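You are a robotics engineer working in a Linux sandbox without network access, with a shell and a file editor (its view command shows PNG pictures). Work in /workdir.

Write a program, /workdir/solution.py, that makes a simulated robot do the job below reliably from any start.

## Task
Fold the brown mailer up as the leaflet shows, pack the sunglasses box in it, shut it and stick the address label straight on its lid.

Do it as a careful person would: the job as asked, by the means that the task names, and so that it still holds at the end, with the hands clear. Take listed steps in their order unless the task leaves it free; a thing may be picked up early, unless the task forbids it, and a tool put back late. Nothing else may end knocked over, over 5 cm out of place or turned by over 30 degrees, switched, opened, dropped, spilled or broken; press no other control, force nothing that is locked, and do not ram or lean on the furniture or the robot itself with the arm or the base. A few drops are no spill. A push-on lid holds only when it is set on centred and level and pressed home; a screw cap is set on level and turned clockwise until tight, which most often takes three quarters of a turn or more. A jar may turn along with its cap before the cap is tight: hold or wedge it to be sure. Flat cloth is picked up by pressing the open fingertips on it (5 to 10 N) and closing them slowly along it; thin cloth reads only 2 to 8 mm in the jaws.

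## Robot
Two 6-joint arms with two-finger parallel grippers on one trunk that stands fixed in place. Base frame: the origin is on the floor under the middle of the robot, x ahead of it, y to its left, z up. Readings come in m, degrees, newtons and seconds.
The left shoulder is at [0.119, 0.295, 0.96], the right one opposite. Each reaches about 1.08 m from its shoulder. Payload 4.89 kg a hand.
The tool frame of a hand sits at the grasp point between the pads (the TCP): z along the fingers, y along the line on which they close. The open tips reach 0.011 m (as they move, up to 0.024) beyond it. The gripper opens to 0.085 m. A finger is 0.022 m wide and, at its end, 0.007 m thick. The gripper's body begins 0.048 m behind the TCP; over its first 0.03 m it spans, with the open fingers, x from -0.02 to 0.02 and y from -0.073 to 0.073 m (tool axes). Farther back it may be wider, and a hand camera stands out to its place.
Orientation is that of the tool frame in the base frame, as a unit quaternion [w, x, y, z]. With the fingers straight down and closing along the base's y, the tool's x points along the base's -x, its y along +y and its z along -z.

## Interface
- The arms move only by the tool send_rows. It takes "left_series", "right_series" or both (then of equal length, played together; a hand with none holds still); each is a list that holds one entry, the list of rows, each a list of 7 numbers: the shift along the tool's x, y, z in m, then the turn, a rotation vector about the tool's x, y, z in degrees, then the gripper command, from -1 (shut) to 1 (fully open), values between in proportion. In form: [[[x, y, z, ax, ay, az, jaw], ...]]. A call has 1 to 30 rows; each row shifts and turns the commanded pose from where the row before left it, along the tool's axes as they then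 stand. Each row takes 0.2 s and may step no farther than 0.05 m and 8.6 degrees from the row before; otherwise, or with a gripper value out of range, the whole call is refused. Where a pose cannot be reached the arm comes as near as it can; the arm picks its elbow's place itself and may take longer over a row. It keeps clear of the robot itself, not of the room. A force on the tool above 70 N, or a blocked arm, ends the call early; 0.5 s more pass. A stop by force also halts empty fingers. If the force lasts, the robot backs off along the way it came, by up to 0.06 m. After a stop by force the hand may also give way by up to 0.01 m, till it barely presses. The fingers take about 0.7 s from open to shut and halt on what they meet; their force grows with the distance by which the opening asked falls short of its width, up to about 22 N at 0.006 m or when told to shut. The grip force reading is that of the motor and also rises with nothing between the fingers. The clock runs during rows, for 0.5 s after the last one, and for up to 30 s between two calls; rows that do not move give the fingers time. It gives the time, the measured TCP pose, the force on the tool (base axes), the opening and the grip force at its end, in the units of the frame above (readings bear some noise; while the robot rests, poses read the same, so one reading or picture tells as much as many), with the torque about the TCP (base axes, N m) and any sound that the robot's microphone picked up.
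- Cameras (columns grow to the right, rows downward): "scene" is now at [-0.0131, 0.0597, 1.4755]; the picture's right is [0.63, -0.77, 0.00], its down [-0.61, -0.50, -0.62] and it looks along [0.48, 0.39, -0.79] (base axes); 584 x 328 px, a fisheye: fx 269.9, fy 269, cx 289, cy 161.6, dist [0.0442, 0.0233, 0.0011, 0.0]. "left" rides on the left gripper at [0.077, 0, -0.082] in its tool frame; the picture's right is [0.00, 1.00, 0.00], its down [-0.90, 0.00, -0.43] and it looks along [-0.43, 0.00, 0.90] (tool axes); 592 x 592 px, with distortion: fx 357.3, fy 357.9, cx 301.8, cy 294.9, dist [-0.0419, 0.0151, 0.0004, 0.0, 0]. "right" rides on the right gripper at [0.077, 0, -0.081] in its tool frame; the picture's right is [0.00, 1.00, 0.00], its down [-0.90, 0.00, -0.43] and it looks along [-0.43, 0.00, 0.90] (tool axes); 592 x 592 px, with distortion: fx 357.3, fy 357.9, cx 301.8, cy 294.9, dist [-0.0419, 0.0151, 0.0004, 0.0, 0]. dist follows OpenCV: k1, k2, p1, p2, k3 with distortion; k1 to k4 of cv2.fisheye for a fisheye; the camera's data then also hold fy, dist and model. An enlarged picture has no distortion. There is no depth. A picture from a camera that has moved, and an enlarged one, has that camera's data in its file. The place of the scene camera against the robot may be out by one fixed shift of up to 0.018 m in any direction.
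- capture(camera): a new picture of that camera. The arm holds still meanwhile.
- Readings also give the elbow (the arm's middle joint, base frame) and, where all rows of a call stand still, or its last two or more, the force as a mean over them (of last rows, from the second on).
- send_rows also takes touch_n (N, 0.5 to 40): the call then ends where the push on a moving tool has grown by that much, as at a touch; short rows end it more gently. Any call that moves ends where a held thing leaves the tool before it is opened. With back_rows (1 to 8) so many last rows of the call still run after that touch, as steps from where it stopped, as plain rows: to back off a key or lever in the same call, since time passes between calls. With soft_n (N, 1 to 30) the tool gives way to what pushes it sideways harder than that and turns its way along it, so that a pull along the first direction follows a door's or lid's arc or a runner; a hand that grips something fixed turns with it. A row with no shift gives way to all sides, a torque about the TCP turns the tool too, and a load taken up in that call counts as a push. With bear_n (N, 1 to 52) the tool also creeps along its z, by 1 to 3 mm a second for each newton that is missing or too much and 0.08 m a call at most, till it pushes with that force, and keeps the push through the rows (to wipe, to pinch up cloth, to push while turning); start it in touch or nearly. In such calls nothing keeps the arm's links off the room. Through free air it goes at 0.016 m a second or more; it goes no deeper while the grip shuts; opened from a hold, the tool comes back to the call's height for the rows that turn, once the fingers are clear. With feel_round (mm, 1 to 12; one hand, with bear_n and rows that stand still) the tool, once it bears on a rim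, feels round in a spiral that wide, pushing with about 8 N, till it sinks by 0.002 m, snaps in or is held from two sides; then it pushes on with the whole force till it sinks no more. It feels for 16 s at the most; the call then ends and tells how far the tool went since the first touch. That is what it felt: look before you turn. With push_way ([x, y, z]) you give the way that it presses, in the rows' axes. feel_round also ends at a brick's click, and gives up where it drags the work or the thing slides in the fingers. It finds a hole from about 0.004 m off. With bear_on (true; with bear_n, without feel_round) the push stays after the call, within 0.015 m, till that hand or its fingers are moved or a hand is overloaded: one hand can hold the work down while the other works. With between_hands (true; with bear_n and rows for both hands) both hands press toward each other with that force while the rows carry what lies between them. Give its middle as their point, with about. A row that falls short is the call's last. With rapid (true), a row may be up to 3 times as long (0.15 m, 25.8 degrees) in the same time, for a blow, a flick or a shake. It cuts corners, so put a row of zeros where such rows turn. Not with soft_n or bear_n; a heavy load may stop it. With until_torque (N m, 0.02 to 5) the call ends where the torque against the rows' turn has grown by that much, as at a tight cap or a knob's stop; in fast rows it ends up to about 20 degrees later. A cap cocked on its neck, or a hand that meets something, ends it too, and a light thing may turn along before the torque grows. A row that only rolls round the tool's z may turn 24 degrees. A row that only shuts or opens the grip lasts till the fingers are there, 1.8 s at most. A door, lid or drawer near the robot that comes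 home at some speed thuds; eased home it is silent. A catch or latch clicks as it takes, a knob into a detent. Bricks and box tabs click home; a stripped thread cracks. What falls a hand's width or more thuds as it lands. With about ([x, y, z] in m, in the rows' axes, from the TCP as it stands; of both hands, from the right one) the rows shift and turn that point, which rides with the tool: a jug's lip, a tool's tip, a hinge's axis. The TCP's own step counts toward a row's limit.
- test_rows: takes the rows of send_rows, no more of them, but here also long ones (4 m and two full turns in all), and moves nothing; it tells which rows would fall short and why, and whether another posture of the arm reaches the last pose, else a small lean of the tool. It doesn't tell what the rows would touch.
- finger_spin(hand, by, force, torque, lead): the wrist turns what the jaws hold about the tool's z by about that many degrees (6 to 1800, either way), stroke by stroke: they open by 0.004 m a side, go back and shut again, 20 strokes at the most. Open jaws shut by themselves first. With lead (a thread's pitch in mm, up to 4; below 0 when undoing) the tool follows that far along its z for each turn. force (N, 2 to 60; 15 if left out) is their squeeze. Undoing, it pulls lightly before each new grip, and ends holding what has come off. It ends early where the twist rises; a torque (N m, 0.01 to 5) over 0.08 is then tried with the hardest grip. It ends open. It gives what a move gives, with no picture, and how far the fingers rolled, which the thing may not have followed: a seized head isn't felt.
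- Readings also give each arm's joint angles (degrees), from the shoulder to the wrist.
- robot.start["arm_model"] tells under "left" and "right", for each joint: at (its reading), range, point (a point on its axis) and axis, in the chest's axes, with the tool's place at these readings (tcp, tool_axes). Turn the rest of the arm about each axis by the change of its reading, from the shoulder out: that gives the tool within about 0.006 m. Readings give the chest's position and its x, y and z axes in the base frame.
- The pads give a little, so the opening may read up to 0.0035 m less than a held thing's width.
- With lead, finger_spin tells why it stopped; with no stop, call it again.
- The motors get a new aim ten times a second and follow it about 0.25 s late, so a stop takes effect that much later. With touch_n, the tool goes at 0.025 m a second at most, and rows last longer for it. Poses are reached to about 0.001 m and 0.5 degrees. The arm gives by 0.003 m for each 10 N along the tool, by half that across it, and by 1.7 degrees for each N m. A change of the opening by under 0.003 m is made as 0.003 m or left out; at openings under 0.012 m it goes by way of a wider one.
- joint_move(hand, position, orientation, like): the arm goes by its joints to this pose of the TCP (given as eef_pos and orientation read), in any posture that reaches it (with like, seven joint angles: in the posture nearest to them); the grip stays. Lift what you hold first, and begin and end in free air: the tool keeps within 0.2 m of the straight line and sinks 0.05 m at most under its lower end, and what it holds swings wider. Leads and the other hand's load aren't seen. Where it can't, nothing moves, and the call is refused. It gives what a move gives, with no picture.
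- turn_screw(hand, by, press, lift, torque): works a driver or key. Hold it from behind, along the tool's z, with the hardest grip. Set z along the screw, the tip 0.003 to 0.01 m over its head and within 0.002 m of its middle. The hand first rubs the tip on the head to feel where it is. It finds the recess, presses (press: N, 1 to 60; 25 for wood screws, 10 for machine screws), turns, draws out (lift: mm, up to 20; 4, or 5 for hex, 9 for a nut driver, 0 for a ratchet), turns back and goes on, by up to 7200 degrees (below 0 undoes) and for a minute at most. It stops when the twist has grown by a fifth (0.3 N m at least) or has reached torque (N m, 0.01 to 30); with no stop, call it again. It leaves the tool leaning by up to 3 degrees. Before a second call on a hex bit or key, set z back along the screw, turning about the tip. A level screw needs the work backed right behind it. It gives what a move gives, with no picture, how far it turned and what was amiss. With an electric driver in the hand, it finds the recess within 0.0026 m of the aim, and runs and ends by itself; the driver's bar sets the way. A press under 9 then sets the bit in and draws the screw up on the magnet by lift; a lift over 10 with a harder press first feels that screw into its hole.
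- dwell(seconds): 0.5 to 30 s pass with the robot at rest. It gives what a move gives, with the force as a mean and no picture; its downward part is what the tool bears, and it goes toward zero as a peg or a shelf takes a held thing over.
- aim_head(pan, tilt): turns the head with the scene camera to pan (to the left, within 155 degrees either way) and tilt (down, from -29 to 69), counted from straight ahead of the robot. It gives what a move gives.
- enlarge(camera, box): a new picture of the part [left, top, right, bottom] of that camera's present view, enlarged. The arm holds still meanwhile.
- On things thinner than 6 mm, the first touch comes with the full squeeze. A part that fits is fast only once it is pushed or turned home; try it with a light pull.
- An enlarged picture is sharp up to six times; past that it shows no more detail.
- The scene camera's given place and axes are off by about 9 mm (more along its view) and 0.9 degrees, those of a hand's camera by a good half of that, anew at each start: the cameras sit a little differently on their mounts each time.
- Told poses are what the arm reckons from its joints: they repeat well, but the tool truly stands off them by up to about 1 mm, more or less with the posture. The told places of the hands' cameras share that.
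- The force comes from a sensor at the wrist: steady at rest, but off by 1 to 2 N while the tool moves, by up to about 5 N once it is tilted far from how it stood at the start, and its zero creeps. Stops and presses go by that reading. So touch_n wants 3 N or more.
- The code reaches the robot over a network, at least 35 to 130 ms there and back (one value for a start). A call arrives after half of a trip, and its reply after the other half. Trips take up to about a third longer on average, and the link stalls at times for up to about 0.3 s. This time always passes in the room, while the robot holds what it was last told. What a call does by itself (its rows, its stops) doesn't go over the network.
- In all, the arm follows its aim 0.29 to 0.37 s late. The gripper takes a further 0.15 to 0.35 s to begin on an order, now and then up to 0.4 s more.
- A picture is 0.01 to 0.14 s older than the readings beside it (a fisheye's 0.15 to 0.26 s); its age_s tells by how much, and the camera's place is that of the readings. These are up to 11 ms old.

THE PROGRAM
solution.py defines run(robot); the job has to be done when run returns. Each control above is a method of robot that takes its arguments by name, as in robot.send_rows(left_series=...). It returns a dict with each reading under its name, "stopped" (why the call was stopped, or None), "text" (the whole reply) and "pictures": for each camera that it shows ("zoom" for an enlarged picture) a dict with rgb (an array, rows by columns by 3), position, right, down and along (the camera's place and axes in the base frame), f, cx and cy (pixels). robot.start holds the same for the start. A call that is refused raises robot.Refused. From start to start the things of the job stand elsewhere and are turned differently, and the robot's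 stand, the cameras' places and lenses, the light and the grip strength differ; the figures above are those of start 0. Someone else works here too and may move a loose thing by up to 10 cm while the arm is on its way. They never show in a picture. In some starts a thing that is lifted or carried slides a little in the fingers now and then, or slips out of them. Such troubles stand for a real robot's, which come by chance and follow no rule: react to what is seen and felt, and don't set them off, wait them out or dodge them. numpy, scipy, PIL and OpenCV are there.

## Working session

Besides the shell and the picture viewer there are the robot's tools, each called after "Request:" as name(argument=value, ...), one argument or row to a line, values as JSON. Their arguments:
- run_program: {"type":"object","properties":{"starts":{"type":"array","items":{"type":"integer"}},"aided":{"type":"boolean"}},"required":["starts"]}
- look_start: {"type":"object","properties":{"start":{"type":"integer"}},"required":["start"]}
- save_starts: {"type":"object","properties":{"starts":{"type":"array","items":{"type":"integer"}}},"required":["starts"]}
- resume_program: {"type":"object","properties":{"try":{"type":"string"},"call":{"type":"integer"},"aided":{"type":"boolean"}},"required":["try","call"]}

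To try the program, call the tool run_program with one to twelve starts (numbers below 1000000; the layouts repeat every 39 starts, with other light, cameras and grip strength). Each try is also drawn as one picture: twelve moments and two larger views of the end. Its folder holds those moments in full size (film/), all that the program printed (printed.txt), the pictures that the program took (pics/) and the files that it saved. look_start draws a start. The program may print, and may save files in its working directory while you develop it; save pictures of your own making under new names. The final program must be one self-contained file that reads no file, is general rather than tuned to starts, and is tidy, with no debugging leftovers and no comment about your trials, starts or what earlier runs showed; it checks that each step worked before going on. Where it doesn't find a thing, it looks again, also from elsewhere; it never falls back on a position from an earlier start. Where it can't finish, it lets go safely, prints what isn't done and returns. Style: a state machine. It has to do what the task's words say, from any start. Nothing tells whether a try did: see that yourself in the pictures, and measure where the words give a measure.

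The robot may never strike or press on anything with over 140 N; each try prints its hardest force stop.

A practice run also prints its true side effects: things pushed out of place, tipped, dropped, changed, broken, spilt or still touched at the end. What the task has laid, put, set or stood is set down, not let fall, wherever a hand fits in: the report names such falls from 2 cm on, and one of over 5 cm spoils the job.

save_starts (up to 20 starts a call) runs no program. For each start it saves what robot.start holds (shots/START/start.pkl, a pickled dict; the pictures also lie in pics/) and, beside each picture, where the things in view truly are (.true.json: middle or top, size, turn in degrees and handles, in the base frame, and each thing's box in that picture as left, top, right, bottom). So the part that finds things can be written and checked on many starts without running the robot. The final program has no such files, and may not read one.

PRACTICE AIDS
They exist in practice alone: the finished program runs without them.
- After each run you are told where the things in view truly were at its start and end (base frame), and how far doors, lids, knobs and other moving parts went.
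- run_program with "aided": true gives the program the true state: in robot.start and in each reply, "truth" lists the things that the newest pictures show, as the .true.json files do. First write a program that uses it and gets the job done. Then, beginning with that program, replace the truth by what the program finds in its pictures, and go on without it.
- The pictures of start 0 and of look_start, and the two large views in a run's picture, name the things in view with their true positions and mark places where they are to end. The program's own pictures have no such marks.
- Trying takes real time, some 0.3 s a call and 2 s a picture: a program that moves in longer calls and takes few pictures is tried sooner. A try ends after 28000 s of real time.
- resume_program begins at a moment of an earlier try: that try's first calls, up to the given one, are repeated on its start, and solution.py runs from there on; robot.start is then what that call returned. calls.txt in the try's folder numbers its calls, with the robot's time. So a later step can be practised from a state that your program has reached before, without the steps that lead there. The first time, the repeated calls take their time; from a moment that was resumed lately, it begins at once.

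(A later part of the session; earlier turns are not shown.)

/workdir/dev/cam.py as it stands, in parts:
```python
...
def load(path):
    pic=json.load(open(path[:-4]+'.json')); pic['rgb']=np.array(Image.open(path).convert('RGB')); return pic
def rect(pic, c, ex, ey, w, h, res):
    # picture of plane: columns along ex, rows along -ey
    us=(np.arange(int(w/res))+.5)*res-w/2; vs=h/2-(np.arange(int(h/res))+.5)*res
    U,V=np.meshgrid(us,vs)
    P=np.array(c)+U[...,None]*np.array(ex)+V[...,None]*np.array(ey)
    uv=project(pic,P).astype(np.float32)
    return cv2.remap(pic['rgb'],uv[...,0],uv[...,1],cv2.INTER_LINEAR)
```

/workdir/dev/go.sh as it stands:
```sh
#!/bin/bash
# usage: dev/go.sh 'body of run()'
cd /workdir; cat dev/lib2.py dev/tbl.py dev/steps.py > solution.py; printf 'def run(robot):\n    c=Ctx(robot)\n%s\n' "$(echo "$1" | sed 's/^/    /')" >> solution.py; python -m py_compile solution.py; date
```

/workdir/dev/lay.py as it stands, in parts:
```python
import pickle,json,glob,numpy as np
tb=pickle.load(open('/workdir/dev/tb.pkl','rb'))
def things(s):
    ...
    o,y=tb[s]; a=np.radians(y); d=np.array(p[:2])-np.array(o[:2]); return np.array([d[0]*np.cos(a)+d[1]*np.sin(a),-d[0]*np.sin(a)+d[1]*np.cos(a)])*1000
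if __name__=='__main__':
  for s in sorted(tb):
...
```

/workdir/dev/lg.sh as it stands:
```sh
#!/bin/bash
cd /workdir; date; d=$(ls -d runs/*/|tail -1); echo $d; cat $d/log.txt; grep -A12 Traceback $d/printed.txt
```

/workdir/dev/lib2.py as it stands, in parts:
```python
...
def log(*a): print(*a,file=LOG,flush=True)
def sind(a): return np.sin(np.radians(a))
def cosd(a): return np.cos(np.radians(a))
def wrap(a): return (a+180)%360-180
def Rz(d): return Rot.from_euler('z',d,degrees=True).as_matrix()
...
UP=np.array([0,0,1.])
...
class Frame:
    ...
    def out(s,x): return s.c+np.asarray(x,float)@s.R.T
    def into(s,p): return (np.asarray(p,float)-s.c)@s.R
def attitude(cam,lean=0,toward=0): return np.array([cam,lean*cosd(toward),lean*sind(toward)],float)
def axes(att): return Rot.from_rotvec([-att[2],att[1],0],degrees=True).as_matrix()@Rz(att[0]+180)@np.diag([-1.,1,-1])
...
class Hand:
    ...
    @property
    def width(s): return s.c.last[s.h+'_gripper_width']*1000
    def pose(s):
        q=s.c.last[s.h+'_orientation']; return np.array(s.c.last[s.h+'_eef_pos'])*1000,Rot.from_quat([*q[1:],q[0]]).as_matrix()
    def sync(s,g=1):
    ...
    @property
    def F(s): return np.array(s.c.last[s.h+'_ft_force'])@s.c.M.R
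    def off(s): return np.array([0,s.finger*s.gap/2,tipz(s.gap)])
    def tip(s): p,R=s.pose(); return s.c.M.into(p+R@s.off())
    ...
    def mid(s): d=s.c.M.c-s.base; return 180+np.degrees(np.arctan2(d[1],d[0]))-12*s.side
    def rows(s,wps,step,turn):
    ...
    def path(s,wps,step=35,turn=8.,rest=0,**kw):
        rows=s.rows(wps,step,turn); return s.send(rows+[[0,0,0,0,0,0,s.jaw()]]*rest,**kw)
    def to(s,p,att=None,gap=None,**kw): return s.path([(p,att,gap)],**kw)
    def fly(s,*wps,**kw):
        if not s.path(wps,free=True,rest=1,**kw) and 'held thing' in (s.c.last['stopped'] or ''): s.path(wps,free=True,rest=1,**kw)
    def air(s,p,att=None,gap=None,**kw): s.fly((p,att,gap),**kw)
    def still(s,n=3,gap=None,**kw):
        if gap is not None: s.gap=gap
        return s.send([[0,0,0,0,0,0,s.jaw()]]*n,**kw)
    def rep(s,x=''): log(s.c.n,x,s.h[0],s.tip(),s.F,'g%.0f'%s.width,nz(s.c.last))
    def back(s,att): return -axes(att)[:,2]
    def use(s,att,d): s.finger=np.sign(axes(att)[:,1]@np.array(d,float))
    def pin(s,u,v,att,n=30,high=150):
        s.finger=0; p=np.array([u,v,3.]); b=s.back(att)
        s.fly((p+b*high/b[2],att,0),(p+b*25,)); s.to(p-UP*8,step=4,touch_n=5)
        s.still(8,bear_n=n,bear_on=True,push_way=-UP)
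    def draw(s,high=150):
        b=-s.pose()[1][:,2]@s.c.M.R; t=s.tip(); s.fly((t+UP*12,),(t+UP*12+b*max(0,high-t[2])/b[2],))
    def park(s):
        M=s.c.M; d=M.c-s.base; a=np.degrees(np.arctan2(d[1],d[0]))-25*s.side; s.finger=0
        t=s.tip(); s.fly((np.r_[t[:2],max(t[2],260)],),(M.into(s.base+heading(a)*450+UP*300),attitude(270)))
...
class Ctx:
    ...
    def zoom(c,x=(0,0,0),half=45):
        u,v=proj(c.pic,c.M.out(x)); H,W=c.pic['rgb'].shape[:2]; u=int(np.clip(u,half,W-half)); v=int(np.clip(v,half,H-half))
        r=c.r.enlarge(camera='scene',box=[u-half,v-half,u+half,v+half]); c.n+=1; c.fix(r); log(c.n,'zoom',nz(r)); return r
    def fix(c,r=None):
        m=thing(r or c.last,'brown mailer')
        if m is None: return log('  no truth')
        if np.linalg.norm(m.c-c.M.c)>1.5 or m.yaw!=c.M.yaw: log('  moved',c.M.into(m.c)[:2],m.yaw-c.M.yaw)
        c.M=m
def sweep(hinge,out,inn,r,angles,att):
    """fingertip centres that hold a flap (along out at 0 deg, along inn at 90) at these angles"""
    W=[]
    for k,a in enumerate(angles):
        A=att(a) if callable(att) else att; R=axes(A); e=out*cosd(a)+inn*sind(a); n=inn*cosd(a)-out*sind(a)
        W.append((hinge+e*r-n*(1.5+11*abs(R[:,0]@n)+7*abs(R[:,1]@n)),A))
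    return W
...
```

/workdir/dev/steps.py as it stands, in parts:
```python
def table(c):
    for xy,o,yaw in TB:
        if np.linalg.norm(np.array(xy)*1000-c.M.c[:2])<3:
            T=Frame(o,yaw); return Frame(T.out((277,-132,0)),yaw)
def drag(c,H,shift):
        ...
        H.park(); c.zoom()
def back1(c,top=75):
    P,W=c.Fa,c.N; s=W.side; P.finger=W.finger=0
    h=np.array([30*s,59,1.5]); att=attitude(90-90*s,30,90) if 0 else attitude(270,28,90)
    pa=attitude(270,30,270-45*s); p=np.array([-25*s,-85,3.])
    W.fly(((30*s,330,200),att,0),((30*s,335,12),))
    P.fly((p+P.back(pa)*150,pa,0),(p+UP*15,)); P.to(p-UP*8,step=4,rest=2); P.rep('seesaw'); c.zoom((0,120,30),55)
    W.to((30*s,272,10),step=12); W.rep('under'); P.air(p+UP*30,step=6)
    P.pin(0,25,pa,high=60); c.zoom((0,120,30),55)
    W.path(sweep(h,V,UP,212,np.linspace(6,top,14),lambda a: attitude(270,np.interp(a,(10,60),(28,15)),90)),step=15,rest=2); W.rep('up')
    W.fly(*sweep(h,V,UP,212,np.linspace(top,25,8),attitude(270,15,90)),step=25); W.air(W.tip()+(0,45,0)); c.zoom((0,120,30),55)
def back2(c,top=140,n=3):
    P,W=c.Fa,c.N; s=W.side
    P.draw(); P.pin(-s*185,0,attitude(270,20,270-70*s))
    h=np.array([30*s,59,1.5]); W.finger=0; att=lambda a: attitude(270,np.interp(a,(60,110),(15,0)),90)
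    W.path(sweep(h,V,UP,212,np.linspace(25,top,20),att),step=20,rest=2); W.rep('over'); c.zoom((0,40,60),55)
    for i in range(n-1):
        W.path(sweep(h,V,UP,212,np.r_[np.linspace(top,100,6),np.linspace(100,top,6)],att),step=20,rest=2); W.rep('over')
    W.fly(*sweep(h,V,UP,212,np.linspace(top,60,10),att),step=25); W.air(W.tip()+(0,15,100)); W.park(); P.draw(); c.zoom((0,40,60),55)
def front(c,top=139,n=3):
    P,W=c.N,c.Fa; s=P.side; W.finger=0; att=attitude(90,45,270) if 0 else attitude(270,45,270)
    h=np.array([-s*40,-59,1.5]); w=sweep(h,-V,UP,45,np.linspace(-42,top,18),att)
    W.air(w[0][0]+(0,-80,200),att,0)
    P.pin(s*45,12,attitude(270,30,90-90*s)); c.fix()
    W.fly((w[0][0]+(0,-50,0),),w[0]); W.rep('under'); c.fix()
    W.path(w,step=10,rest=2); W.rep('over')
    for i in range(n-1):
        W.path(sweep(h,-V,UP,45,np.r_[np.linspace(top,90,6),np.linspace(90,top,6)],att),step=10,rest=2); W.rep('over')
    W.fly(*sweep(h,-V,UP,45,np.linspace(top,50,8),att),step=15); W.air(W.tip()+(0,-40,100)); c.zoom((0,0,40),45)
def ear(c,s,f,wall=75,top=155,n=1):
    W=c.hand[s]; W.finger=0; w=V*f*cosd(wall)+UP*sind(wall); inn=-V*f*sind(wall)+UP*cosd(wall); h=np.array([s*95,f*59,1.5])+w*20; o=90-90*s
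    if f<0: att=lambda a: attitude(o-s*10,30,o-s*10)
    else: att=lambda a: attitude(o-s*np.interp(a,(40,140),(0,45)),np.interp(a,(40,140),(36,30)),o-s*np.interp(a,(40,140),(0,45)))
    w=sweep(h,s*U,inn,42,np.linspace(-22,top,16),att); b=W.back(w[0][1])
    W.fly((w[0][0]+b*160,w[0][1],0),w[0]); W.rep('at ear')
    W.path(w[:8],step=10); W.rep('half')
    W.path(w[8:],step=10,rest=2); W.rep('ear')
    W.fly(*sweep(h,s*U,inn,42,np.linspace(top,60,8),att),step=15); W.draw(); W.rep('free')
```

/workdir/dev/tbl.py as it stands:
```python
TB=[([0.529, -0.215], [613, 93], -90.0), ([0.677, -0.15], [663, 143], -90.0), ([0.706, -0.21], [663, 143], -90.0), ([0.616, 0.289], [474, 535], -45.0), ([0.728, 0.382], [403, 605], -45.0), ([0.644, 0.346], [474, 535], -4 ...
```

```bash
/workdir/dev/lg.sh
```

```text
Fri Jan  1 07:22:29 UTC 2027
runs/017_start2/
  ! 2 ['right hand out of reach, approached as far as the arm can: row 11 (row 11: joint 3 at its end (1 is at the shoulder); short by 0.025 m and 2.0 degrees']
  stop: 2 
4 seesaw l [-24.9 -85.2  -4.8] [-0.5  0.1  0.5] g0 bw=-1 fw=-1
  moved [-0. -2.] 0.0
5 zoom bw=-1 fw=-1
6 under r [ 30.2 271.2  11.1] [-0.7  0.2 -0.6] g0 bw=-6 fw=-6 lid=-4
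  moved [0. 2.] 0.0
11 zoom fw=-2
12 up r [ 29.6 125.2 204.8] [-0.2  0.  -0.6] g0 fw=-2
15 zoom fw=-2
BACK1 15
21 over r [ 30.1 -98.5 144.6] [0.1 0.3 0. ] g0 fw=-2
22 zoom fw=-2
23 over r [ 29.8 -98.2 144.7] [ 0.2  0.4 -0.2] g0 fw=-2
24 over r [ 30.2 -98.5 144.7] [0.  0.2 0.3] g0 fw=-2
29 zoom 
BACK2 29
34 under l [-41.9 -93.7 -30.5] [ -7.2 -10.7  -1.3] g0 fw=3
  moved [3. 7.] -3.0
  ! 35 ["left hand out of reach, approached as far as the arm can: row 2 (row 2: the arm would meet the robot's body; short by 0.005 m and 2.0 degrees)"]
  stop: 35 
35 over l [-40.5 -99.2 -30.6] [ -8.8 -14.2  -1.4] g0 fw=3
36 over l [-39.2 -23.1  34. ] [-1.6 -3.6  2.5] g0 fw=100
37 over l [-39.  -23.1  34.1] [-1.9 -3.5  1.9] g0 fw=101
  moved [ 8.6 27.5] -13.0
40 zoom fw=54
FRONT 40
41 zoom fw=54
42 at ear l [-129.7  -87.4   14.4] [-2.4 -0.3  1.6] g0 fw=10 lfe=-1
43 half l [-126.9  -35.1   28.6] [-1.5  0.1  0. ] g0 fw=28 lfe=-2
44 ear l [-60.8 -38.4  28. ] [-1.1 -0.2 -0.4] g0 fw=28 lfe=-2
46 free l [-196.5  -46.2  162.3] [-1.   0.2 -0.1] g0 fw=28 lfe=-2
47 at ear l [-130.6   88.2   14.2] [-1.5 -0.5  0. ] g0 fw=28
48 half l [-126.9   36.2   29. ] [-1.3  0.2 -0.7] g0 fw=28 lfe=-2
49 ear l [-60.9  37.9  27.9] [-1.4 -0.6 -1. ] g0 fw=28 lfe=-2
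51 free l [-211.2   23.1  162. ] [-1.4  0.3 -1. ] g0 fw=28
  moved [2.6 1.8] -2.0
52 zoom fw=28
EARS 52
```

```bash
cd /workdir; cat dev/lib2.py > solution.py; cat >> solution.py <<'EOF'
import re
def run(robot):
    c=Ctx(robot); H=c.L
    def test(pts):
        p0,R0=H.pose(); rows=[]
        for p,att in pts:
            R=axes(att); p=np.array(p,float); rows.append([*map(float,(p-p0)@R0/1000),*map(float,Rot.from_matrix(R0.T@R).as_rotvec(degrees=True)),-1.]); p0,R0=p,R
        return robot.test_rows(left_series=[rows])
    a=attitude(0+45)
    r=test([((200,0,1000),a),((200,0,600),a)]); log(r.keys(),r['text'])
    def short(r): return re.findall(r'row \d+: ([^;]*); short by ([\d.]+)',r['text'])
    for y in (0,150):
        for x in (150,200,230,260,300):
            log(x,y,short(test([((x,y,1000),a),((x,y,600),a)])))
    for z in (850,1000,1150):
        log('z',z,short(test([((350,0,z),a),((0,0,z),a)])))
    robot.aim_head(pan=0,tilt=69); robot.capture(camera='scene')
EOF
```

```text
(no output)
```

Request:
run_program(
  starts=[2],
  aided=true,
)

```text
start 2: the program ran to its end; ended at 4 s after 17 calls; force stops 0; side effects: none; picture: runs/018_start2/film.png
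truly, at the start (base frame, m): brown mailer middle [0.529, -0.215, 0.741], turned -86.0 degrees; sunglasses box middle [0.608, -0.525, 0.758], turned -19.0 degrees; brown mailer inside top [0.533, -0.215, 0.743], turned -86.0 degrees; address label middle [0.771, -0.518, 0.815], turned -73.0 degrees; brown mailer right front ear middle [0.448, -0.341, 0.741], turned to -0.0 degrees (shut 90.0, open 0.0); brown mailer right inner wall middle [0.542, -0.414, 0.741], turned to 0.0 degrees (shut 90.0, open 0.0); brown mailer right wall top middle [0.539, -0.38, 0.741], turned to 0.0 degrees (shut 90.0, open 0.0); brown mailer right outer wall middle [0.537, -0.345, 0.741], turned to -0.0 degrees (shut 90.0, open 0.0); brown mailer left wall top middle [0.519, -0.05, 0.741], turned to 0.0 degrees (shut 90.0, open 0.0); brown mailer left inner wall middle [0.517, -0.016, 0.741], turned to 0.0 degrees (shut 90.0, open 0.0); brown mailer left outer wall middle [0.521, -0.085, 0.741], turned to -0.0 degrees (shut 90.0, open 0.0); brown mailer left back ear middle [0.611, -0.089, 0.741], turned to 0.0 degrees (shut 90.0, open 0.0); ear grip middle [0.613, 0.093, 0.764], turned -90.0 degrees; brow pad middle [0.543, 0.093, 0.754], turned -90.0 degrees; brown mailer left front ear middle [0.433, -0.1, 0.741], turned to -0.0 degrees (shut 90.0, open 0.0); side shield middle [0.686, 0.093, 0.772], turned -90.0 degrees
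truly, at the end (base frame, m): brown mailer middle [0.529, -0.215, 0.741], turned -86.0 degrees; sunglasses box middle [0.608, -0.525, 0.758], turned -19.0 degrees; brown mailer inside top [0.533, -0.215, 0.743], turned -86.0 degrees; address label middle [0.771, -0.518, 0.815], turned -73.0 degrees; brown mailer right front ear middle [0.448, -0.341, 0.741], turned to -0.0 degrees (shut 90.0, open 0.0); brown mailer right inner wall middle [0.542, -0.414, 0.741], turned to 0.0 degrees (shut 90.0, open 0.0); brown mailer right wall top middle [0.539, -0.38, 0.741], turned to 0.0 degrees (shut 90.0, open 0.0); brown mailer right outer wall middle [0.537, -0.345, 0.741], turned to -0.0 degrees (shut 90.0, open 0.0); brown mailer left wall top middle [0.519, -0.05, 0.741], turned to 0.0 degrees (shut 90.0, open 0.0); brown mailer left inner wall middle [0.517, -0.016, 0.741], turned to 0.0 degrees (shut 90.0, open 0.0); brown mailer left outer wall middle [0.521, -0.085, 0.741], turned to -0.0 degrees (shut 90.0, open 0.0); brown mailer left back ear middle [0.611, -0.089, 0.741], turned to 0.0 degrees (shut 90.0, open 0.0); ear grip middle [0.613, 0.093, 0.764], turned -90.0 degrees; brow pad middle [0.543, 0.093, 0.754], turned -90.0 degrees; brown mailer left front ear middle [0.433, -0.1, 0.741], turned to -0.0 degrees (shut 90.0, open 0.0); side shield middle [0.686, 0.093, 0.772], turned -90.0 degrees
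truly, parts that move: brown mailer right front ear turns from 90 (shut) to 0 (open) degrees: -0 at the start, -0 to -0 on the way, -0 at the end; brown mailer right inner wall turns from 90 (shut) to 0 (open) degrees: 0 at the start, 0 to 0 on the way, 0 at the end; brown mailer right wall top turns from 90 (shut) to 0 (open) degrees: 0 at the start, 0 to 0 on the way, 0 at the end; brown mailer right outer wall turns from 90 (shut) to 0 (open) degrees: -0 at the start, -0 to -0 on the way, -0 at the end; brown mailer left wall top turns from 90 (shut) to 0 (open) degrees: 0 at the start, 0 to 0 on the way, 0 at the end; brown mailer left inner wall turns from 90 (shut) to 0 (open) degrees: 0 at the start, 0 to 0 on the way, 0 at the end; brown mailer left outer wall turns from 90 (shut) to 0 (open) degrees: -0 at the start, -0 to -0 on the way, -0 at the end; brown mailer left back ear turns from 90 (shut) to 0 (open) degrees: 0 at the start, 0 to 0 on the way, 0 at the end
```

```bash
/workdir/dev/lg.sh; ls $(ls -d /workdir/runs/*/|tail -1)pics
```

```text
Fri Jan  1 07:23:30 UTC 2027
runs/018_start2/
dict_keys(['stopped', 'text', 'left hand would fall short', 'truth', 'pictures']) left hand would fall short: row 2 (row 2: the arm would meet the robot's body; short by 0.213 m and 0.0 degrees; no clear posture reaches the last pose from here; it does with the tool turned by [11.0, 11.0, 0.0] degrees about the base axes)
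150 0 [("the arm would meet the robot's body", '0.213')]
200 0 [("the arm would meet the robot's body", '0.213')]
230 0 []
260 0 []
300 0 []
150 150 [("the arm would meet the robot's body", '0.213')]
200 150 [("the arm would meet the robot's body", '0.213')]
230 150 []
260 150 []
300 150 []
z 850 []
z 1000 []
z 1150 []
000_left.json
000_left.png
000_right.json
000_right.png
000_scene.json
000_scene.png
001_scene.json
001_scene.png
017_scene.json
017_scene.png
```

```bash
cd /workdir; python -c "
from PIL import Image
a=Image.open('runs/018_start2/pics/017_scene.png'); b=Image.open('runs/017_start2/film/06_'+[f for f in __import__('os').listdir('runs/017_start2/film') if f.startswith('06')][0][3:]); print(b.size)
o=Image.new('RGB',(584*2,328)); o.paste(a,(0,0)); o.paste(b.resize((584,328)),(584,0)); o.save('/tmp/a.png')"
```

```text
(640, 400)
```

View /tmp/a.png

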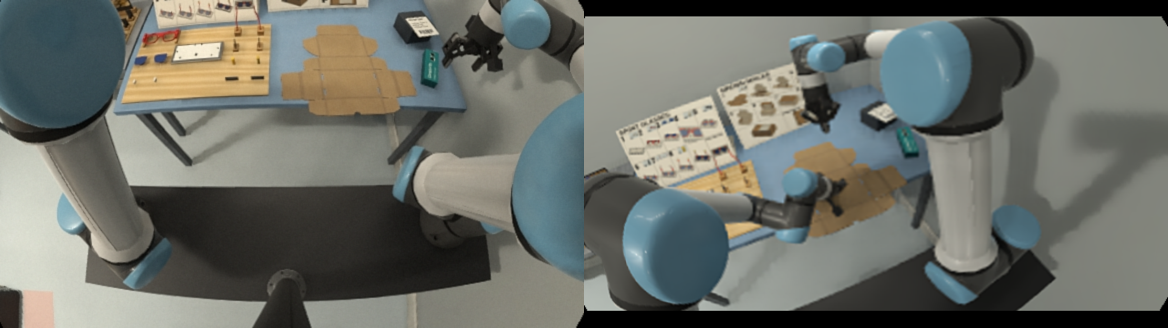

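```bash
cd /workdir
cat > dev/dry.py <<'EOF'
"""offline dry run: python dev/dry.py '<body>' [layouts]  -> worst reach / clearances per call"""
import sys,os,re,pickle,numpy as np
sys.path.insert(0,'/workdir/dev'); from kin import Arm
from scipy.spatial.transform import Rotation as Rot
from scipy.spatial.distance import cdist
os.chdir('/tmp')
tb=pickle.load(open('/workdir/dev/tb.pkl','rb'))
def tipz(g): return -32.6+np.sqrt(57.2**2-(g/2-5.5)**2)
def box(x,y,b,n=3):
    return np.array([(i,j,-k) for i in np.linspace(*x,n) for j in np.linspace(*y,n) for k in np.linspace(*b,n)])
FIX=np.vstack([box((-58,-30),(-20,20),(83,125)),box((65,100),(-14,14),(83,120)),box((20,65),(-12,12),(100,120)),box((-21,21),(-44,44),(48,100),4)]+[[(38*np.cos(a),38*np.sin(a),-b) for a in np.arange(0,6.28,.5) for b in (100,120,140)]])
def grip(g):
    t=tipz(g); P=[FIX]; k=g/85
    for b,y,x in ((-t,g/2+7,11),(-t+7,g/2+13.5,11),(-t+37,g/2+20,11),(25+10*k,30+48*k,15),(45,48+30*k,18),(65,66+12*k,18),(80+15*k,55+23*k,21)):
        P.append([(i*x,j*y,-b) for i in(-1,0,1) for j in(-1,1)])
    P.append([(i*11,j*g/2,t-d) for i in(-1,1) for j in(-1,1) for d in(0,18,37)])
    return np.vstack(P)
def seg(a,b,r,n=6): return np.c_[np.linspace(a,b,n),np.full(n,r)]
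def body(arm,q,g):
    p,R,P,A=arm.fk(q); p=p*1000; P=P*1000; z=R[:,2]; W=p-242*z
    def foot(X,i): return P[i]+A[i]*((X-P[i])@A[i])
    W1=foot(W,3); S0=np.r_[P[0][:2],960]; lat=A[1]*np.sign((W1-S0)@A[1]); F=W1-127*lat; E=foot(F,2); d=(W1-W)/np.linalg.norm(W1-W)
    G=p+grip(g)@R.T
    C=np.vstack([seg(S0+138*lat,E+131*lat,60,10),seg(E+150*lat,E-10*lat,60,4),seg(E,F,42,12),seg(F-20*lat,W1,42),seg(W1+20*d,W,42),seg(W-20*z,W+100*z,42),seg(S0-[0,0,100],S0+[0,0,10],62,3)])
    return np.vstack([np.c_[G,np.zeros(len(G))],C]),len(G)
def dbox(X,lo,hi):
    d=np.maximum(np.array(lo)-X[:,:3],X[:,:3]-np.array(hi)); return (np.linalg.norm(np.maximum(d,0),axis=1)+np.minimum(d.max(1),0)-X[:,3]).min()
class Dry:
    class Refused(Exception): pass
    def __init__(s,n):
        s.start=dict(pickle.load(open(f'/workdir/shots/{n}/start.pkl','rb'))); o,y=tb[n]; a=np.radians(y)
        s.TR=Rot.from_euler('z',a).as_matrix(); s.To=np.array([o[0]*1000,o[1]*1000,740]); s.arm={h:Arm(h) for h in('left','right')}
        s.q={h:np.array(s.start[h+'_joint angles'])[[0,1,3,4,5,6]] for h in s.arm}; s.g={h:85. for h in s.arm}
        s.pose={h:s.arm[h].fk(s.q[h])[:2] for h in s.arm}; s.n=0; s.m=[277,-132,0]; s.yaw=y; s.out=[]; s.t=0; s.tag=''
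        s.B={h:body(s.arm[h],s.q[h],85) for h in s.arm}; s.start=s.reply()
    def reply(s,stopped=None):
        c=(s.To+s.TR@s.m)/1000; r=dict(stopped=stopped,text='',time=s.t,truth=[dict(name='brown mailer',centre=c,yaw=s.yaw)])
        r['pictures']={'scene':dict(position=np.array([0,0,1.5]),right=[0,-1,0],down=[-1,0,0],along=[0,0,-1],dist=[0,0],cx=0,cy=0,f=100,rgb=np.zeros((300,500,3)))}
        for h,(p,R) in s.pose.items():
            x,y,z,w=Rot.from_matrix(R).as_quat(); r.update({h+'_eef_pos':p,h+'_orientation':[w,x,y,z],h+'_gripper_width':s.g[h]/1000,h+'_ft_force':[0,0,0],h+'_ft_torque':[0,0,0]})
        return r
    def capture(s,**k): s.n+=1; return s.reply()
    enlarge=dwell=aim_head=capture
    def send_rows(s,**kw):
        s.n+=1; worst={}; stop=None
        def note(k,v,lim):
            if v<lim: worst[k]=min(v,worst.get(k,1e9))
        hs=[h for h in s.arm if h+'_series' in kw]
        for i in range(len(kw[hs[0]+'_series'][0])):
            s.t+=.2
            for h in hs:
                r=kw[h+'_series'][0][i]; p,R=s.pose[h]; assert np.linalg.norm(r[:3])<=.05 and np.linalg.norm(r[3:6])<=8.6,(s.n,r)
                p,R=p+R@r[:3],R@Rot.from_rotvec(r[3:6],degrees=True).as_matrix(); s.g[h]=(r[6]+1)*42.5; s.pose[h]=p,R
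                q,e=s.arm[h].ik(p,R,s.q[h]); s.q[h]=q; note('REACH',-e*1000,-.5); note('elbow',q[2],14); note('elbow2',164-q[2],3); note('roll',175-abs(q[5]),6); note('wrist',min(abs(q[4]),180-abs(q[4])),15)
                s.B[h]=X,k=body(s.arm[h],q,s.g[h]); Y=s.B['left' if h=='right' else 'right'][0]
                note('arms',(cdist(X[:,:3],Y[:,:3])-X[:,3:]-Y[:,3]).min(),35)
                note('slab',dbox(np.vstack([X[:k],X[k+14:-3]]),(-200,-520,0),(170,520,800)),40)
                note('self',(cdist(X[:k,:3],X[k:k+26,:3])-X[k:k+26,3]).min(),25)
                T=np.c_[(X[:,:3]-s.To)@s.TR,X[:,3]]
                for nm,lo,hi,lim in (('table',(-500,-162,-40),(730,420,0),-1),('board',(-500,-135,0),(30,200,12),5),('parts',(-400,-100,0),(10,200,55),10),('temples',(-200,120,0),(10,190,145),15),('leaflet',(130,290,0),(480,380,215),15),('label',(480,10,0),(720,260,78),10),('teal',(520,-155,0),(730,110,36),4),('wall',(745,-2000,-700),(900,900,2000),20)): note(nm,dbox(T,lo,hi),lim)
                if 'touch_n' in kw and T[:k,2].min()<3.5: stop='touch'
            if stop: break
        s.t+=.6
        if worst:
            f=sys._getframe(1)
            while f.f_code.co_name in('send','path','fly','air','to','still','pin','draw','park'): f=f.f_back
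            s.out.append(('%s:%d'%(f.f_code.co_name,f.f_lineno-s.line0)+hs[0][0],worst))
        return s.reply(stop)
if __name__=='__main__':
    lib=''.join(open('/workdir/dev/'+f).read() for f in('lib2.py','tbl.py')); src=lib+open('/workdir/dev/steps.py').read(); Dry.line0=lib.count('\n')
    res={}
    for n in map(int,sys.argv[2:] or (2,8,35,22)):
        g={}; exec(src,g); d=Dry(n); g['c']=g['Ctx'](d); g['c'].L.park(); g['c'].R.park(); d.out=[]; exec(sys.argv[1],g)
        for k,w in d.out:
            for a,v in w.items(): e=res.setdefault(k,{}).setdefault(a,{}); e[n]=min(v,e.get(n,1e9))
        print(n,'calls',d.n,'time %.0f'%d.t)
    for k,w in res.items(): print(k,'; '.join(a+' '+','.join('%d:%.0f'%x for x in e.items()) for a,e in w.items()))
EOF
python - <<'EOF'
import pickle,numpy as np
tb=pickle.load(open('/workdir/dev/tb.pkl','rb')); d={}
for s,(o,y) in tb.items(): d.setdefault((round(o[0],2),round(o[1],2),y),[]).append(s)
for k,v in d.items():
    a=np.radians(k[2]); R=np.array([[np.cos(a),np.sin(a)],[-np.sin(a),np.cos(a)]]); print(k,(R@(np.array([.06,.42])-k[:2])*1000).round(),(R@(np.array([.06,-.42])-k[:2])*1000).round(),v)
EOF
time python dev/dry.py "back1(c);back2(c);front(c);ear(c,-1,-1);ear(c,-1,1);c.L.park();c.R.draw();ear(c,1,-1);ear(c,1,1)"
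```

```text
(np.float64(0.44), np.float64(0.57), -45.0) [-163. -375.] [ 431. -969.] [0, 16, 21, 24, 38]
(np.float64(0.4), np.float64(0.6), -45.0) [-113. -368.] [ 481. -962.] [1, 6, 12, 13, 22, 27, 34, 36]
(np.float64(0.61), np.float64(0.09), -90.0) [-330. -550.] [ 510. -550.] [2, 10, 28]
(np.float64(0.66), np.float64(0.04), -90.0) [-380. -600.] [ 460. -600.] [4, 15]
(np.float64(0.47), np.float64(0.54), -45.0) [-205. -375.] [ 389. -969.] [5, 7, 9, 14, 26, 33, 35, 37]
(np.float64(0.66), np.float64(0.14), -90.0) [-280. -600.] [ 560. -600.] [8, 19, 23]
(np.float64(0.51), np.float64(0.57), -45.0) [-212. -424.] [  382. -1018.] [11]
(np.float64(0.44), np.float64(0.64), -45.0) [-113. -424.] [  481. -1018.] [17, 32]
(np.float64(0.47), np.float64(0.6), -45.0) [-163. -417.] [  431. -1011.] [20]
(np.float64(0.66), np.float64(0.09), -90.0) [-330. -600.] [ 510. -600.] [25, 29, 30]
(np.float64(0.61), np.float64(0.14), -90.0) [-280. -550.] [ 560. -550.] [31]
2 calls 64 time 166
8 calls 64 time 167
35 calls 64 time 166
22 calls 64 time 165
back1:27r REACH 2:-814,8:-834; elbow 2:2,8:2; table 2:-59,8:-59; label 2:-28,8:-5; teal 2:-26,8:-43
back1:28l arms 2:19
back1:29r REACH 2:-812,8:-824; elbow 2:2,8:2; arms 2:17; table 2:-59,8:-59; label 2:-28,8:-4; teal 2:-26,8:-35
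back1:29l arms 2:17; leaflet 35:-45,22:-45
back1:30l arms 2:-14
back1:31r REACH 2:-873,8:-870; elbow 2:2,8:2; arms 2:-22; table 2:-59,8:-59; label 2:-28,8:-4; teal 2:-25,8:-32
back1:32r REACH 2:-873,8:-879; elbow 2:2,8:2; arms 2:-22; table 2:-59,8:-59; label 2:-27,8:-4; teal 2:-24,8:-29
back2:35l arms 2:-9
back2:37r REACH 2:-989,8:-969; elbow 2:2,8:2; table 2:-59,8:-59; label 2:-27,8:-4; teal 2:-23,8:-28
back2:39r REACH 2:-989,8:-969; elbow 2:2,8:2; table 2:-59,8:-59; teal 2:-3; label 2:1
back2:40r REACH 2:-989,8:-986; elbow 2:2,8:2; table 2:-59,8:-59; label 2:-43,8:-43; teal 2:-59,8:-59; wall 2:-12,8:-37,35:12,22:-5
front:45r REACH 2:-976,8:-977; elbow 2:2,8:2; table 2:-59,8:-59; label 2:-43,8:-43; teal 2:-59,8:-59; wall 2:-118,8:-76
front:46l slab 2:-8,8:-0
front:47l slab 2:6,8:3
front:50l slab 2:39
ear:56l parts 2:-7,8:-7,35:-7,22:-7; elbow2 35:0,22:0; REACH 35:-20,22:-158; self 22:-56; arms 22:-79
ear:57l parts 2:-10,8:-10,35:-10,22:-10; elbow2 35:2,22:0; REACH 22:-158
ear:59l parts 2:7,8:7,35:7,22:7; elbow2 22:0; REACH 22:-58; self 22:-1
<module>:-115r REACH 2:-948,8:-951; elbow 2:2,8:2; table 2:-56,8:-56; label 2:-39,8:-39; teal 2:-59,8:-59; wall 2:-119,8:-75
ear:56r REACH 2:-954,8:-981,35:-908,22:-929; elbow 2:2,8:2,35:2,22:2; table 2:-53,8:-55; label 2:-39,8:-39; teal 2:-59,8:-59; wall 2:-119,8:-119,35:-40,22:-74
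ear:57r label 2:1,8:-39; REACH 8:-981,35:-923,22:-945; elbow 8:2,35:2,22:2; table 8:-56; teal 8:-59; wall 8:-119,35:4,22:-20
ear:59r wall 2:-2,8:-26,35:9,22:-8; REACH 35:-902,22:-869
ear:58r REACH 8:-976,35:-941,22:-778; elbow 8:2,35:2; table 8:-56; label 8:-39; teal 8:-59; wall 8:-94,35:7
back1:27l leaflet 35:-56,22:-56
back1:31l leaflet 35:-1,22:-1
back2:35r wall 35:13,22:-4
front:46r slab 22:34
ear:58l REACH 22:-47; elbow2 22:0
real	0m8.195s
user	0m8.334s
sys	0m0.056s
```

```bash
cd /workdir
python - <<'EOF'
s=open('/workdir/dev/dry.py').read()
a=s.index('def body'); b=s.index('def dbox')
s=s[:a]+'''def body(h,p,R,g):
    p=p*1000; z=R[:,2]; W=p-242*z; sg=1 if h=='left' else -1; S0=np.array([60,420*sg,960.]); D=W-S0
    a=np.arctan2(D[1],D[0])+sg*np.arcsin(min(1,133/np.hypot(*D[:2]))); rad=np.array([np.cos(a),np.sin(a),0]); lat=-sg*np.array([-np.sin(a),np.cos(a),0])
    d=np.cross(lat,z)*sg; sw=np.linalg.norm(d); d=-d/sw; W1=W+99.7*d; x,y=(W1-S0)@rad,(W1-S0)[2]; L=np.hypot(x,y)
    Lc=np.clip(L,40,816.9); el=180-np.degrees(np.arccos((425**2+392**2-Lc**2)/2/425/392)); sh=np.arctan2(y,x)+np.arccos((425**2+Lc**2-392**2)/2/425/Lc)
    E=S0+425*(rad*np.cos(sh)+np.array([0,0,np.sin(sh)]))+6*lat; F=W1-127*lat
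    roll=np.degrees(np.arctan2(np.cross(d,R[:,0])@z,d@R[:,0])); G=p+grip(g)@R.T
    C=np.vstack([seg(S0+138*lat,E+131*lat,60,10),seg(E+150*lat,E-10*lat,60,4),seg(E,F,42,12),seg(F-20*lat,W1,42),seg(W1+20*d,W,42),seg(W-20*z,W+100*z,42),seg(S0-[0,0,100],S0+[0,0,10],62,3)])
    return np.vstack([np.c_[G,np.zeros(len(G))],C]),len(G),dict(reach=817-L,elbow=164-el,shoulder=95+90-np.degrees(sh),roll=175-abs(roll),wrist=np.degrees(np.arcsin(min(sw,1))))
'''+s[b:]
s=s.replace("body(s.arm[h],s.q[h],85)","body(h,*s.pose[h],85)")
a=s.index("                q,e=s.arm"); b=s.index("Y=s.B[")
s=s[:a]+'''                s.B[h]=X,k,J=body(h,p,R,s.g[h])
                for nm,lim in(('reach',8),('elbow',3),('shoulder',4),('roll',5),('wrist',15)): note(nm,J[nm],lim)
                '''+s[b:]
s=s.replace("('leaflet',(130,290,0),(480,380,215),15),","").replace("                if 'touch_n' in kw","                T2=T.copy(); T2[:,1]-=.33*np.clip(T[:,2],0,215); note('leaflet',dbox(T2,(130,290,0),(480,330,215)),15)\n                if 'touch_n' in kw")
s=s.replace("    def capture(s,**k)","    def place(s,G): s.m=list((G.c-s.To)@s.TR); s.yaw=G.yaw\n    def capture(s,**k)")
s=s.replace("(2,8,35,22)","(2,31,8,4,22,35,11,17)").replace("d.out=[]; exec","d.out=[]; g['c'].T=g['Frame'](d.To,d.yaw); exec")
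s=s.replace("a+' '+','.join('%d:%.0f'%x for x in e.items())","'%s %.0f(%s)'%(a,min(e.values()),','.join(map(str,sorted(e,key=e.get)[:3]))+'+'*(len(e)>3))").replace("        print(n,'calls',d.n,'time %.0f'%d.t)\n","    print('calls',d.n,'time %.0f'%d.t)\n")
open('/workdir/dev/dry.py','w').write(s)
s=open('/workdir/dev/steps.py').read()
a=s.index('def back1')
s=s[:a]+'''def back1(c,top=75):
    P,W=c.Fa,c.N; s=W.side; P.finger=W.finger=0
    h=np.array([30*s,59,1.5]); att=lambda a: attitude(270,np.interp(a,(10,60),(20,12)),90-20*s)
    pa=attitude(270,25,270-45*s); p=np.array([-25*s,-85,3.])
    W.fly(((30*s,250,150),att(0),0),((30*s,316,60),),((30*s,320,8),))
    P.fly((p+P.back(pa)*150,pa,0),(p+UP*15,)); P.to(p-UP*11,step=4,rest=2); P.rep('seesaw'); c.zoom((0,120,30),55)
    W.to((30*s,292,8),step=12); W.rep('under'); P.air(p+UP*30,step=6)
    P.pin(0,25,pa,high=60); c.zoom((0,120,30),55)
    W.path([(h+V*233*cosd(a)+UP*(6+233*sind(a)),) for a in (2,5)]+sweep(h,V,UP,214,np.linspace(12,top,12),att),step=15,rest=2); W.rep('up')
    W.fly(*sweep(h,V,UP,214,np.linspace(top,28,8),att),step=25); W.air(W.tip()+(0,40,0)); c.zoom((0,120,30),55)
def back2(c,top=140,n=3):
    P,W=c.Fa,c.N; s=W.side
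    P.draw(100); P.pin(-s*185,0,attitude(270,20,270-70*s),high=100)
    h=np.array([30*s,59,1.5]); W.finger=0; att=lambda a: attitude(270,12,np.interp(a,(60,120),(90-20*s,90-70*s)))
    W.path(sweep(h,V,UP,214,np.linspace(25,top,20),att),step=20,rest=2); W.rep('over'); c.zoom((0,40,60),55)
    for i in range(n-1):
        W.path(sweep(h,V,UP,214,np.r_[np.linspace(top,100,6),np.linspace(100,top,6)],att),step=20,rest=2); W.rep('over')
    W.fly(*sweep(h,V,UP,214,np.linspace(top,60,10),att),step=25); W.fly((W.tip()+(0,15,100),),((s*60,0,300),)); P.draw(); c.zoom((0,40,60),55)
def front(c,top=139,n=3):
    P,W=c.N,c.Fa; s=P.side; W.finger=0; to=270-20*s; att=attitude(to+180,40,to)
    h=np.array([-s*45,-59,1.5]); w=sweep(h,-V,UP,47,np.linspace(-42,top,18),att)
    W.air(w[0][0]+(-s*60,-60,170),att,0)
    P.pin(s*45,12,attitude(270,25,90-90*s)); c.fix()
    W.fly((w[0][0]+(0,-35,0),),w[0]); W.rep('under'); c.fix()
    W.path(w,step=10,rest=2); W.rep('over')
    for i in range(n-1):
        W.path(sweep(h,-V,UP,47,np.r_[np.linspace(top,90,6),np.linspace(90,top,6)],att),step=10,rest=2); W.rep('over')
    W.fly(*sweep(h,-V,UP,47,np.linspace(top,50,8),att),step=15); W.air(W.tip()+(0,-40,100)); W.park(); P.draw(); c.zoom((0,0,40),45)
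def station(c,s,rho=80):
    T=c.T; n=np.clip(230+(400-T.out((300,0,0))[0])/T.R[0,1],-52,20); return Frame(T.out((300,n,0)),T.yaw-s*rho)
def carry(c,G,wall=73):
    H=c.N; H.finger=0; M=c.M; a=wrap(G.yaw-c.T.yaw)-wrap(M.yaw-c.T.yaw); w=-V*cosd(wall)+UP*sind(wall)
    cam=min((0,180),key=lambda k:abs(wrap(k+M.yaw+a/2-H.mid()))); att=attitude(cam,90-wall,270); p=np.array([30,-59,1.5])+w*30
    H.fly((p+w*130,att,45),(p,)); H.still(1,gap=0); H.rep('held'); W=[]
    for k in np.linspace(0,1,13)[1:]:
        W.append((M.into(M.c+(G.c-M.c)*k**2)+Rz(a*k)@p,attitude(cam+a*k,90-wall,270+a*k)))
    H.path(W,step=20,turn=6); H.still(1,gap=40); c.M=G; getattr(c.r,'place',id)(G); H.air(p+w*130); c.zoom()
def ear(c,s,f,wall=75,top=155,n=1):
    W=c.Fa; W.finger=0; w=V*f*cosd(wall)+UP*sind(wall); inn=-V*f*sind(wall)+UP*cosd(wall); h=np.array([s*95,f*59,1.5])+w*20; o=90-90*s
    if f<0: att=lambda a: attitude(o-s*10,30,o-s*10)
    else: att=lambda a: attitude(o-s*np.interp(a,(40,140),(0,45)),np.interp(a,(40,140),(36,30)),o-s*np.interp(a,(40,140),(0,45)))
    w=sweep(h,s*U,inn,42,np.linspace(-22,top,16),att); b=W.back(w[0][1])
    W.fly((w[0][0]+b*130,w[0][1],0),w[0]); W.rep('at ear')
    W.path(w[:8],step=10); W.rep('half')
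    W.path(w[8:],step=10,rest=2); W.rep('ear')
    W.fly(*sweep(h,s*U,inn,42,np.linspace(top,60,8),att),step=15); W.draw(130); W.rep('free')
def hold(c,s): c.N.pin(-s*50,-5,attitude(270,35,90+90*s))
def lift(c,s,top=95):
    W=c.Fa; W.finger=0; o=90-90*s; h=np.array([s*98.3,0,1.5]); att=attitude(o,35,o)
    w=sweep(h,s*U,UP,116,np.linspace(-18,top,16),att)
    W.fly((w[0][0]+(s*45,0,140),att,0),(w[0][0]+(s*40,0,0),),w[0]); W.path(w,step=12,rest=2); W.rep('lifted')
    W.fly(*sweep(h,s*U,UP,116,np.linspace(top,35,7),att),step=20); W.air(W.tip()+(s*30,0,20)); W.rep('free')
def crease(c,s,rest=47):
    W=c.Fa; W.finger=0; o=90-90*s; h=np.array([s*98.3,0,1.5]); e=lambda a: s*U*cosd(a)+UP*sind(a)
    pose=lambda a,b: (h+e(a)*63+e(a+(b-a)/2)*7+e(b)*32,attitude(270,90-b,o))
    p,att=pose(rest,rest); W.fly((p+e(rest)*70,att,55),(p,)); W.still(1,gap=0); W.rep('pinched')
    W.path([pose(rest+(20-rest)*k,rest+(105-rest)*k) for k in np.linspace(0,1,9)[1:]],step=10,turn=5,rest=2); W.rep('bent')
    W.path([pose(20+(45-20)*k,105+(82-105)*k) for k in np.linspace(0,1,5)[1:]],step=10,turn=5); W.still(1,gap=60); W.air(W.tip()+e(82)*60); W.rep('free')
def roll(c,s):
    W=c.Fa; o=90-90*s; W.use(attitude(270),s*U); P=lambda u,z,l,g: ((s*u,0,z),attitude(270,l,o),g)
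    W.fly(P(215,90,50,50),P(190,35,55,50)); W.rep('start')
    for w in (P(160,45,55,50),P(130,55,55,50),P(102,52,48,50),P(101,50,25,50),P(101,50,0,52),P(101,35,0,55),P(101,18,0,55)):
        W.path([w],step=6,turn=4); W.rep()
    for g in (45,35,25,18,12,4):
        W.path([P(101,16,0,g)],rest=3); W.rep()
    c.zoom((s*90,0,30),25); W.to(*P(112,16,0,35),rest=3); W.rep('open'); W.air((s*112,0,120))
'''
open('/workdir/dev/steps.py','w').write(s.replace("T=Frame(o,yaw); return","c.T=T=Frame(o,yaw); return"))
EOF
time python dev/dry.py "back1(c);back2(c);front(c)
for s in (1,-1): carry(c,station(c,s)); hold(c,s); ear(c,s,-1);ear(c,s,1);lift(c,s);crease(c,s);roll(c,s);c.Fa.park();c.N.draw()"
```

```text
calls 142 time 337
front:46l slab 1(31,8,2+)
front:47l slab 1(31,2,8+)
hold:69r reach -47(31,8,2+); roll -5(4,2)
ear:65l arms -95(4,2,8+)
ear:66l arms 14(31,8,4+)
ear:67l arms 17(31,8,2+)
ear:68l arms -89(2,4,31+)
lift:73l arms -88(2,31,8+); slab 26(31,8,2+)
lift:74l arms -75(31,8,2+)
crease:78l arms -87(31,8,4+); self 17(31,8,2+)
crease:79l arms -47(8,31,2+); self 25(31,8)
crease:80l arms -65(31,8,2+)
roll:83l arms -91(31,8,2+); self -7(2,4,31+); slab 26(31,8,2+)
roll:85l arms -0(8,31,2+); self -7(4,2,31+); slab 29(31,8,2+)
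roll:88l arms -4(4,2,31+)
<module>:-114l arms -30(4,2,31+); reach -2(11)
<module>:-114r reach -50(31,8,2+); arms 13(17,22)
carry:56r reach -33(31,8,2+)
carry:59r roll -5(2,4,31+)
back2:35r wall 7(17,22)
back2:40r wall -8(17,22,11+)
front:44r wall -2(17,22,11+)
ear:65r arms -21(17,22)
ear:66r arms 30(22,17)
lift:73r slab 19(22,17)
roll:83r slab 28(22)
roll:85r slab 32(22)
hold:69l reach 2(11)
crease:80r arms 22(17)
real	0m10.619s
user	0m10.671s
sys	0m0.068s
```

```bash
cd /workdir; cat > /tmp/w.py <<'EOF'
import sys; sys.path.insert(0,'/workdir/dev')
from cam import *; from lay import tb
out=[]
for s in (0,22,8,2):
    pic=load(f'shots/{s}/pics/000_scene.png'); o,y=tb[s]; a=np.radians(y); ex=np.array([np.cos(a),np.sin(a),0]); ey=np.array([-ex[1],ex[0],0])
    c=np.array([o[0],o[1],0])+ex*.8+ey*-.1
    im=rect(pic,c,ex,ey,1.2,1.4,.004).copy(); im=np.clip(im*1.5,0,255).astype(np.uint8)
    for t in (.6,.8,1.0,1.2): x=int((t-.2)/.004); im[::4,x]=(255,0,0)
    out.append(im)
Image.fromarray(np.hstack(out)).save('/tmp/a.png')
EOF
python /tmp/w.py
```

```text
(no output)
```

View /tmp/a.png

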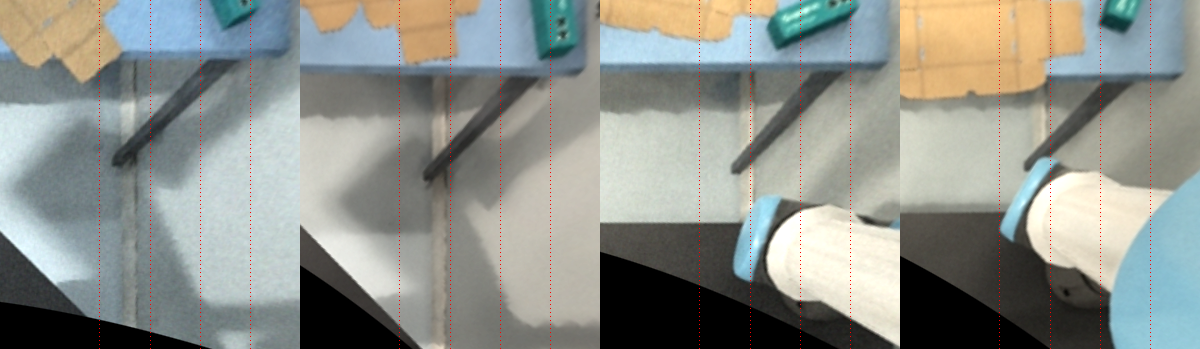

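```bash
cd /workdir; python - <<'EOF'
s=open('/workdir/dev/dry.py').read()
s=s.replace("(745,-2000,-700)","(728,-2000,-700)")
s=s.replace("                if 'touch_n' in kw","""                if s.lid:
                    c=s.To+s.TR@s.m; Q=(X[k:,:3]-c)@Rot.from_euler('z',s.yaw,degrees=True).as_matrix(); Q[:,1]-=.2*np.clip(Q[:,2],0,235); Q=np.c_[Q,X[k:,3]]
                    note('lid',min(dbox(Q,(-145,50,0),(145,75,175)),dbox(Q,(-85,50,0),(85,75,235))),15)
                if 'touch_n' in kw""").replace("s.tag=''","s.lid=False")
s=s.replace("            if v<lim: worst","            s.score=min(s.score,(v-lim,k))\n            if v<lim: worst").replace("s.n=0;","s.n=0; s.score=(99,'');")
open('/workdir/dev/dry.py','w').write(s)
EOF
cat > dev/search.py <<'EOF'
import sys,itertools; sys.path.insert(0,'/workdir/dev')
from dry import *
from multiprocessing import Pool
lib=''.join(open('/workdir/dev/'+f).read() for f in('lib2.py','tbl.py')); src=compile(lib+open('/workdir/dev/steps.py').read(),'x','exec'); Dry.line0=lib.count('\n')
def f(a):
    fam,s,phi,t,n=a; worst=(99,)
    for L in ((2,31,4) if fam=='B' else (22,35,11,17)):
        g={}; exec(src,g); d=Dry(L); T=g['Frame'](d.To,d.yaw); G=g['Frame'](T.out((t,n,0)),T.yaw+phi-(90-90*s)); d.place(G); c=g['c']=g['Ctx'](d); c.T=T
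        c.L.park(); c.R.park(); c.N.air((-s*120,-5,280),g['attitude'](270,20,90+90*s)); d.lid=True; d.out=[]; d.score=(99,''); g['s']=s
        exec("hold(c,s); ear(c,s,-1);ear(c,s,1);lift(c,s);crease(c,s);roll(c,s)",g)
        w=[k for k,x in d.out if d.score[1] in x]; worst=min(worst,(round(d.score[0]),d.score[1],L,w[:2]))
    return a,worst
if __name__=='__main__':
    A=eval(sys.argv[1])
    with Pool(2) as p: R=p.map(f,A)
    for k in sorted({a[:2] for a in A}):
        for a,w in sorted((r for r in R if r[0][:2]==k),key=lambda r:-r[1][0])[:5]: print(a,w)
EOF
time python dev/search.py "[(f,s,phi,t,n) for f,s,P in (('B',1,(215,230,245)),('B',-1,(200,215,230,245)),('A',1,(265,280,295,310)),('A',-1,(265,280,295,310))) for phi in P for t in (260,300,340) for n in (-100,-60,-20)]"
```

```text
('A', -1, 280, 260, -60) (3, 'table', 11, [])
('A', -1, 280, 300, -100) (3, 'table', 11, [])
('A', -1, 295, 260, -100) (3, 'table', 11, [])
('A', -1, 295, 260, -60) (3, 'table', 11, [])
('A', -1, 280, 300, -60) (2, 'wall', 17, [])
('A', 1, 280, 260, -60) (3, 'table', 11, [])
('A', 1, 280, 300, -100) (3, 'table', 11, [])
('A', 1, 280, 300, -60) (3, 'table', 11, [])
('A', 1, 280, 340, -100) (3, 'table', 11, [])
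('A', 1, 295, 260, -100) (3, 'table', 11, [])
('B', -1, 215, 260, -60) (-1, 'slab', 31, ['lift:73l'])
('B', -1, 200, 260, -100) (-12, 'parts', 2, ['ear:65l', 'ear:66l'])
('B', -1, 215, 300, -60) (-17, 'wall', 31, ['hold:69r'])
('B', -1, 230, 340, -20) (-17, 'slab', 31, ['lift:73l'])
('B', -1, 215, 260, -20) (-19, 'table', 2, ['lift:73l', 'lift:73l'])
('B', 1, 215, 260, -60) (-1, 'slab', 31, ['lift:73l'])
('B', 1, 215, 300, -60) (-12, 'wall', 31, ['hold:69r'])
('B', 1, 230, 340, -20) (-17, 'slab', 31, ['lift:73l'])
('B', 1, 215, 260, -20) (-19, 'table', 2, ['lift:73l', 'lift:73l'])
('B', 1, 215, 300, -20) (-19, 'table', 2, ['lift:73l', 'lift:73l'])
real	1m37.504s
user	2m55.592s
sys	0m1.031s
```

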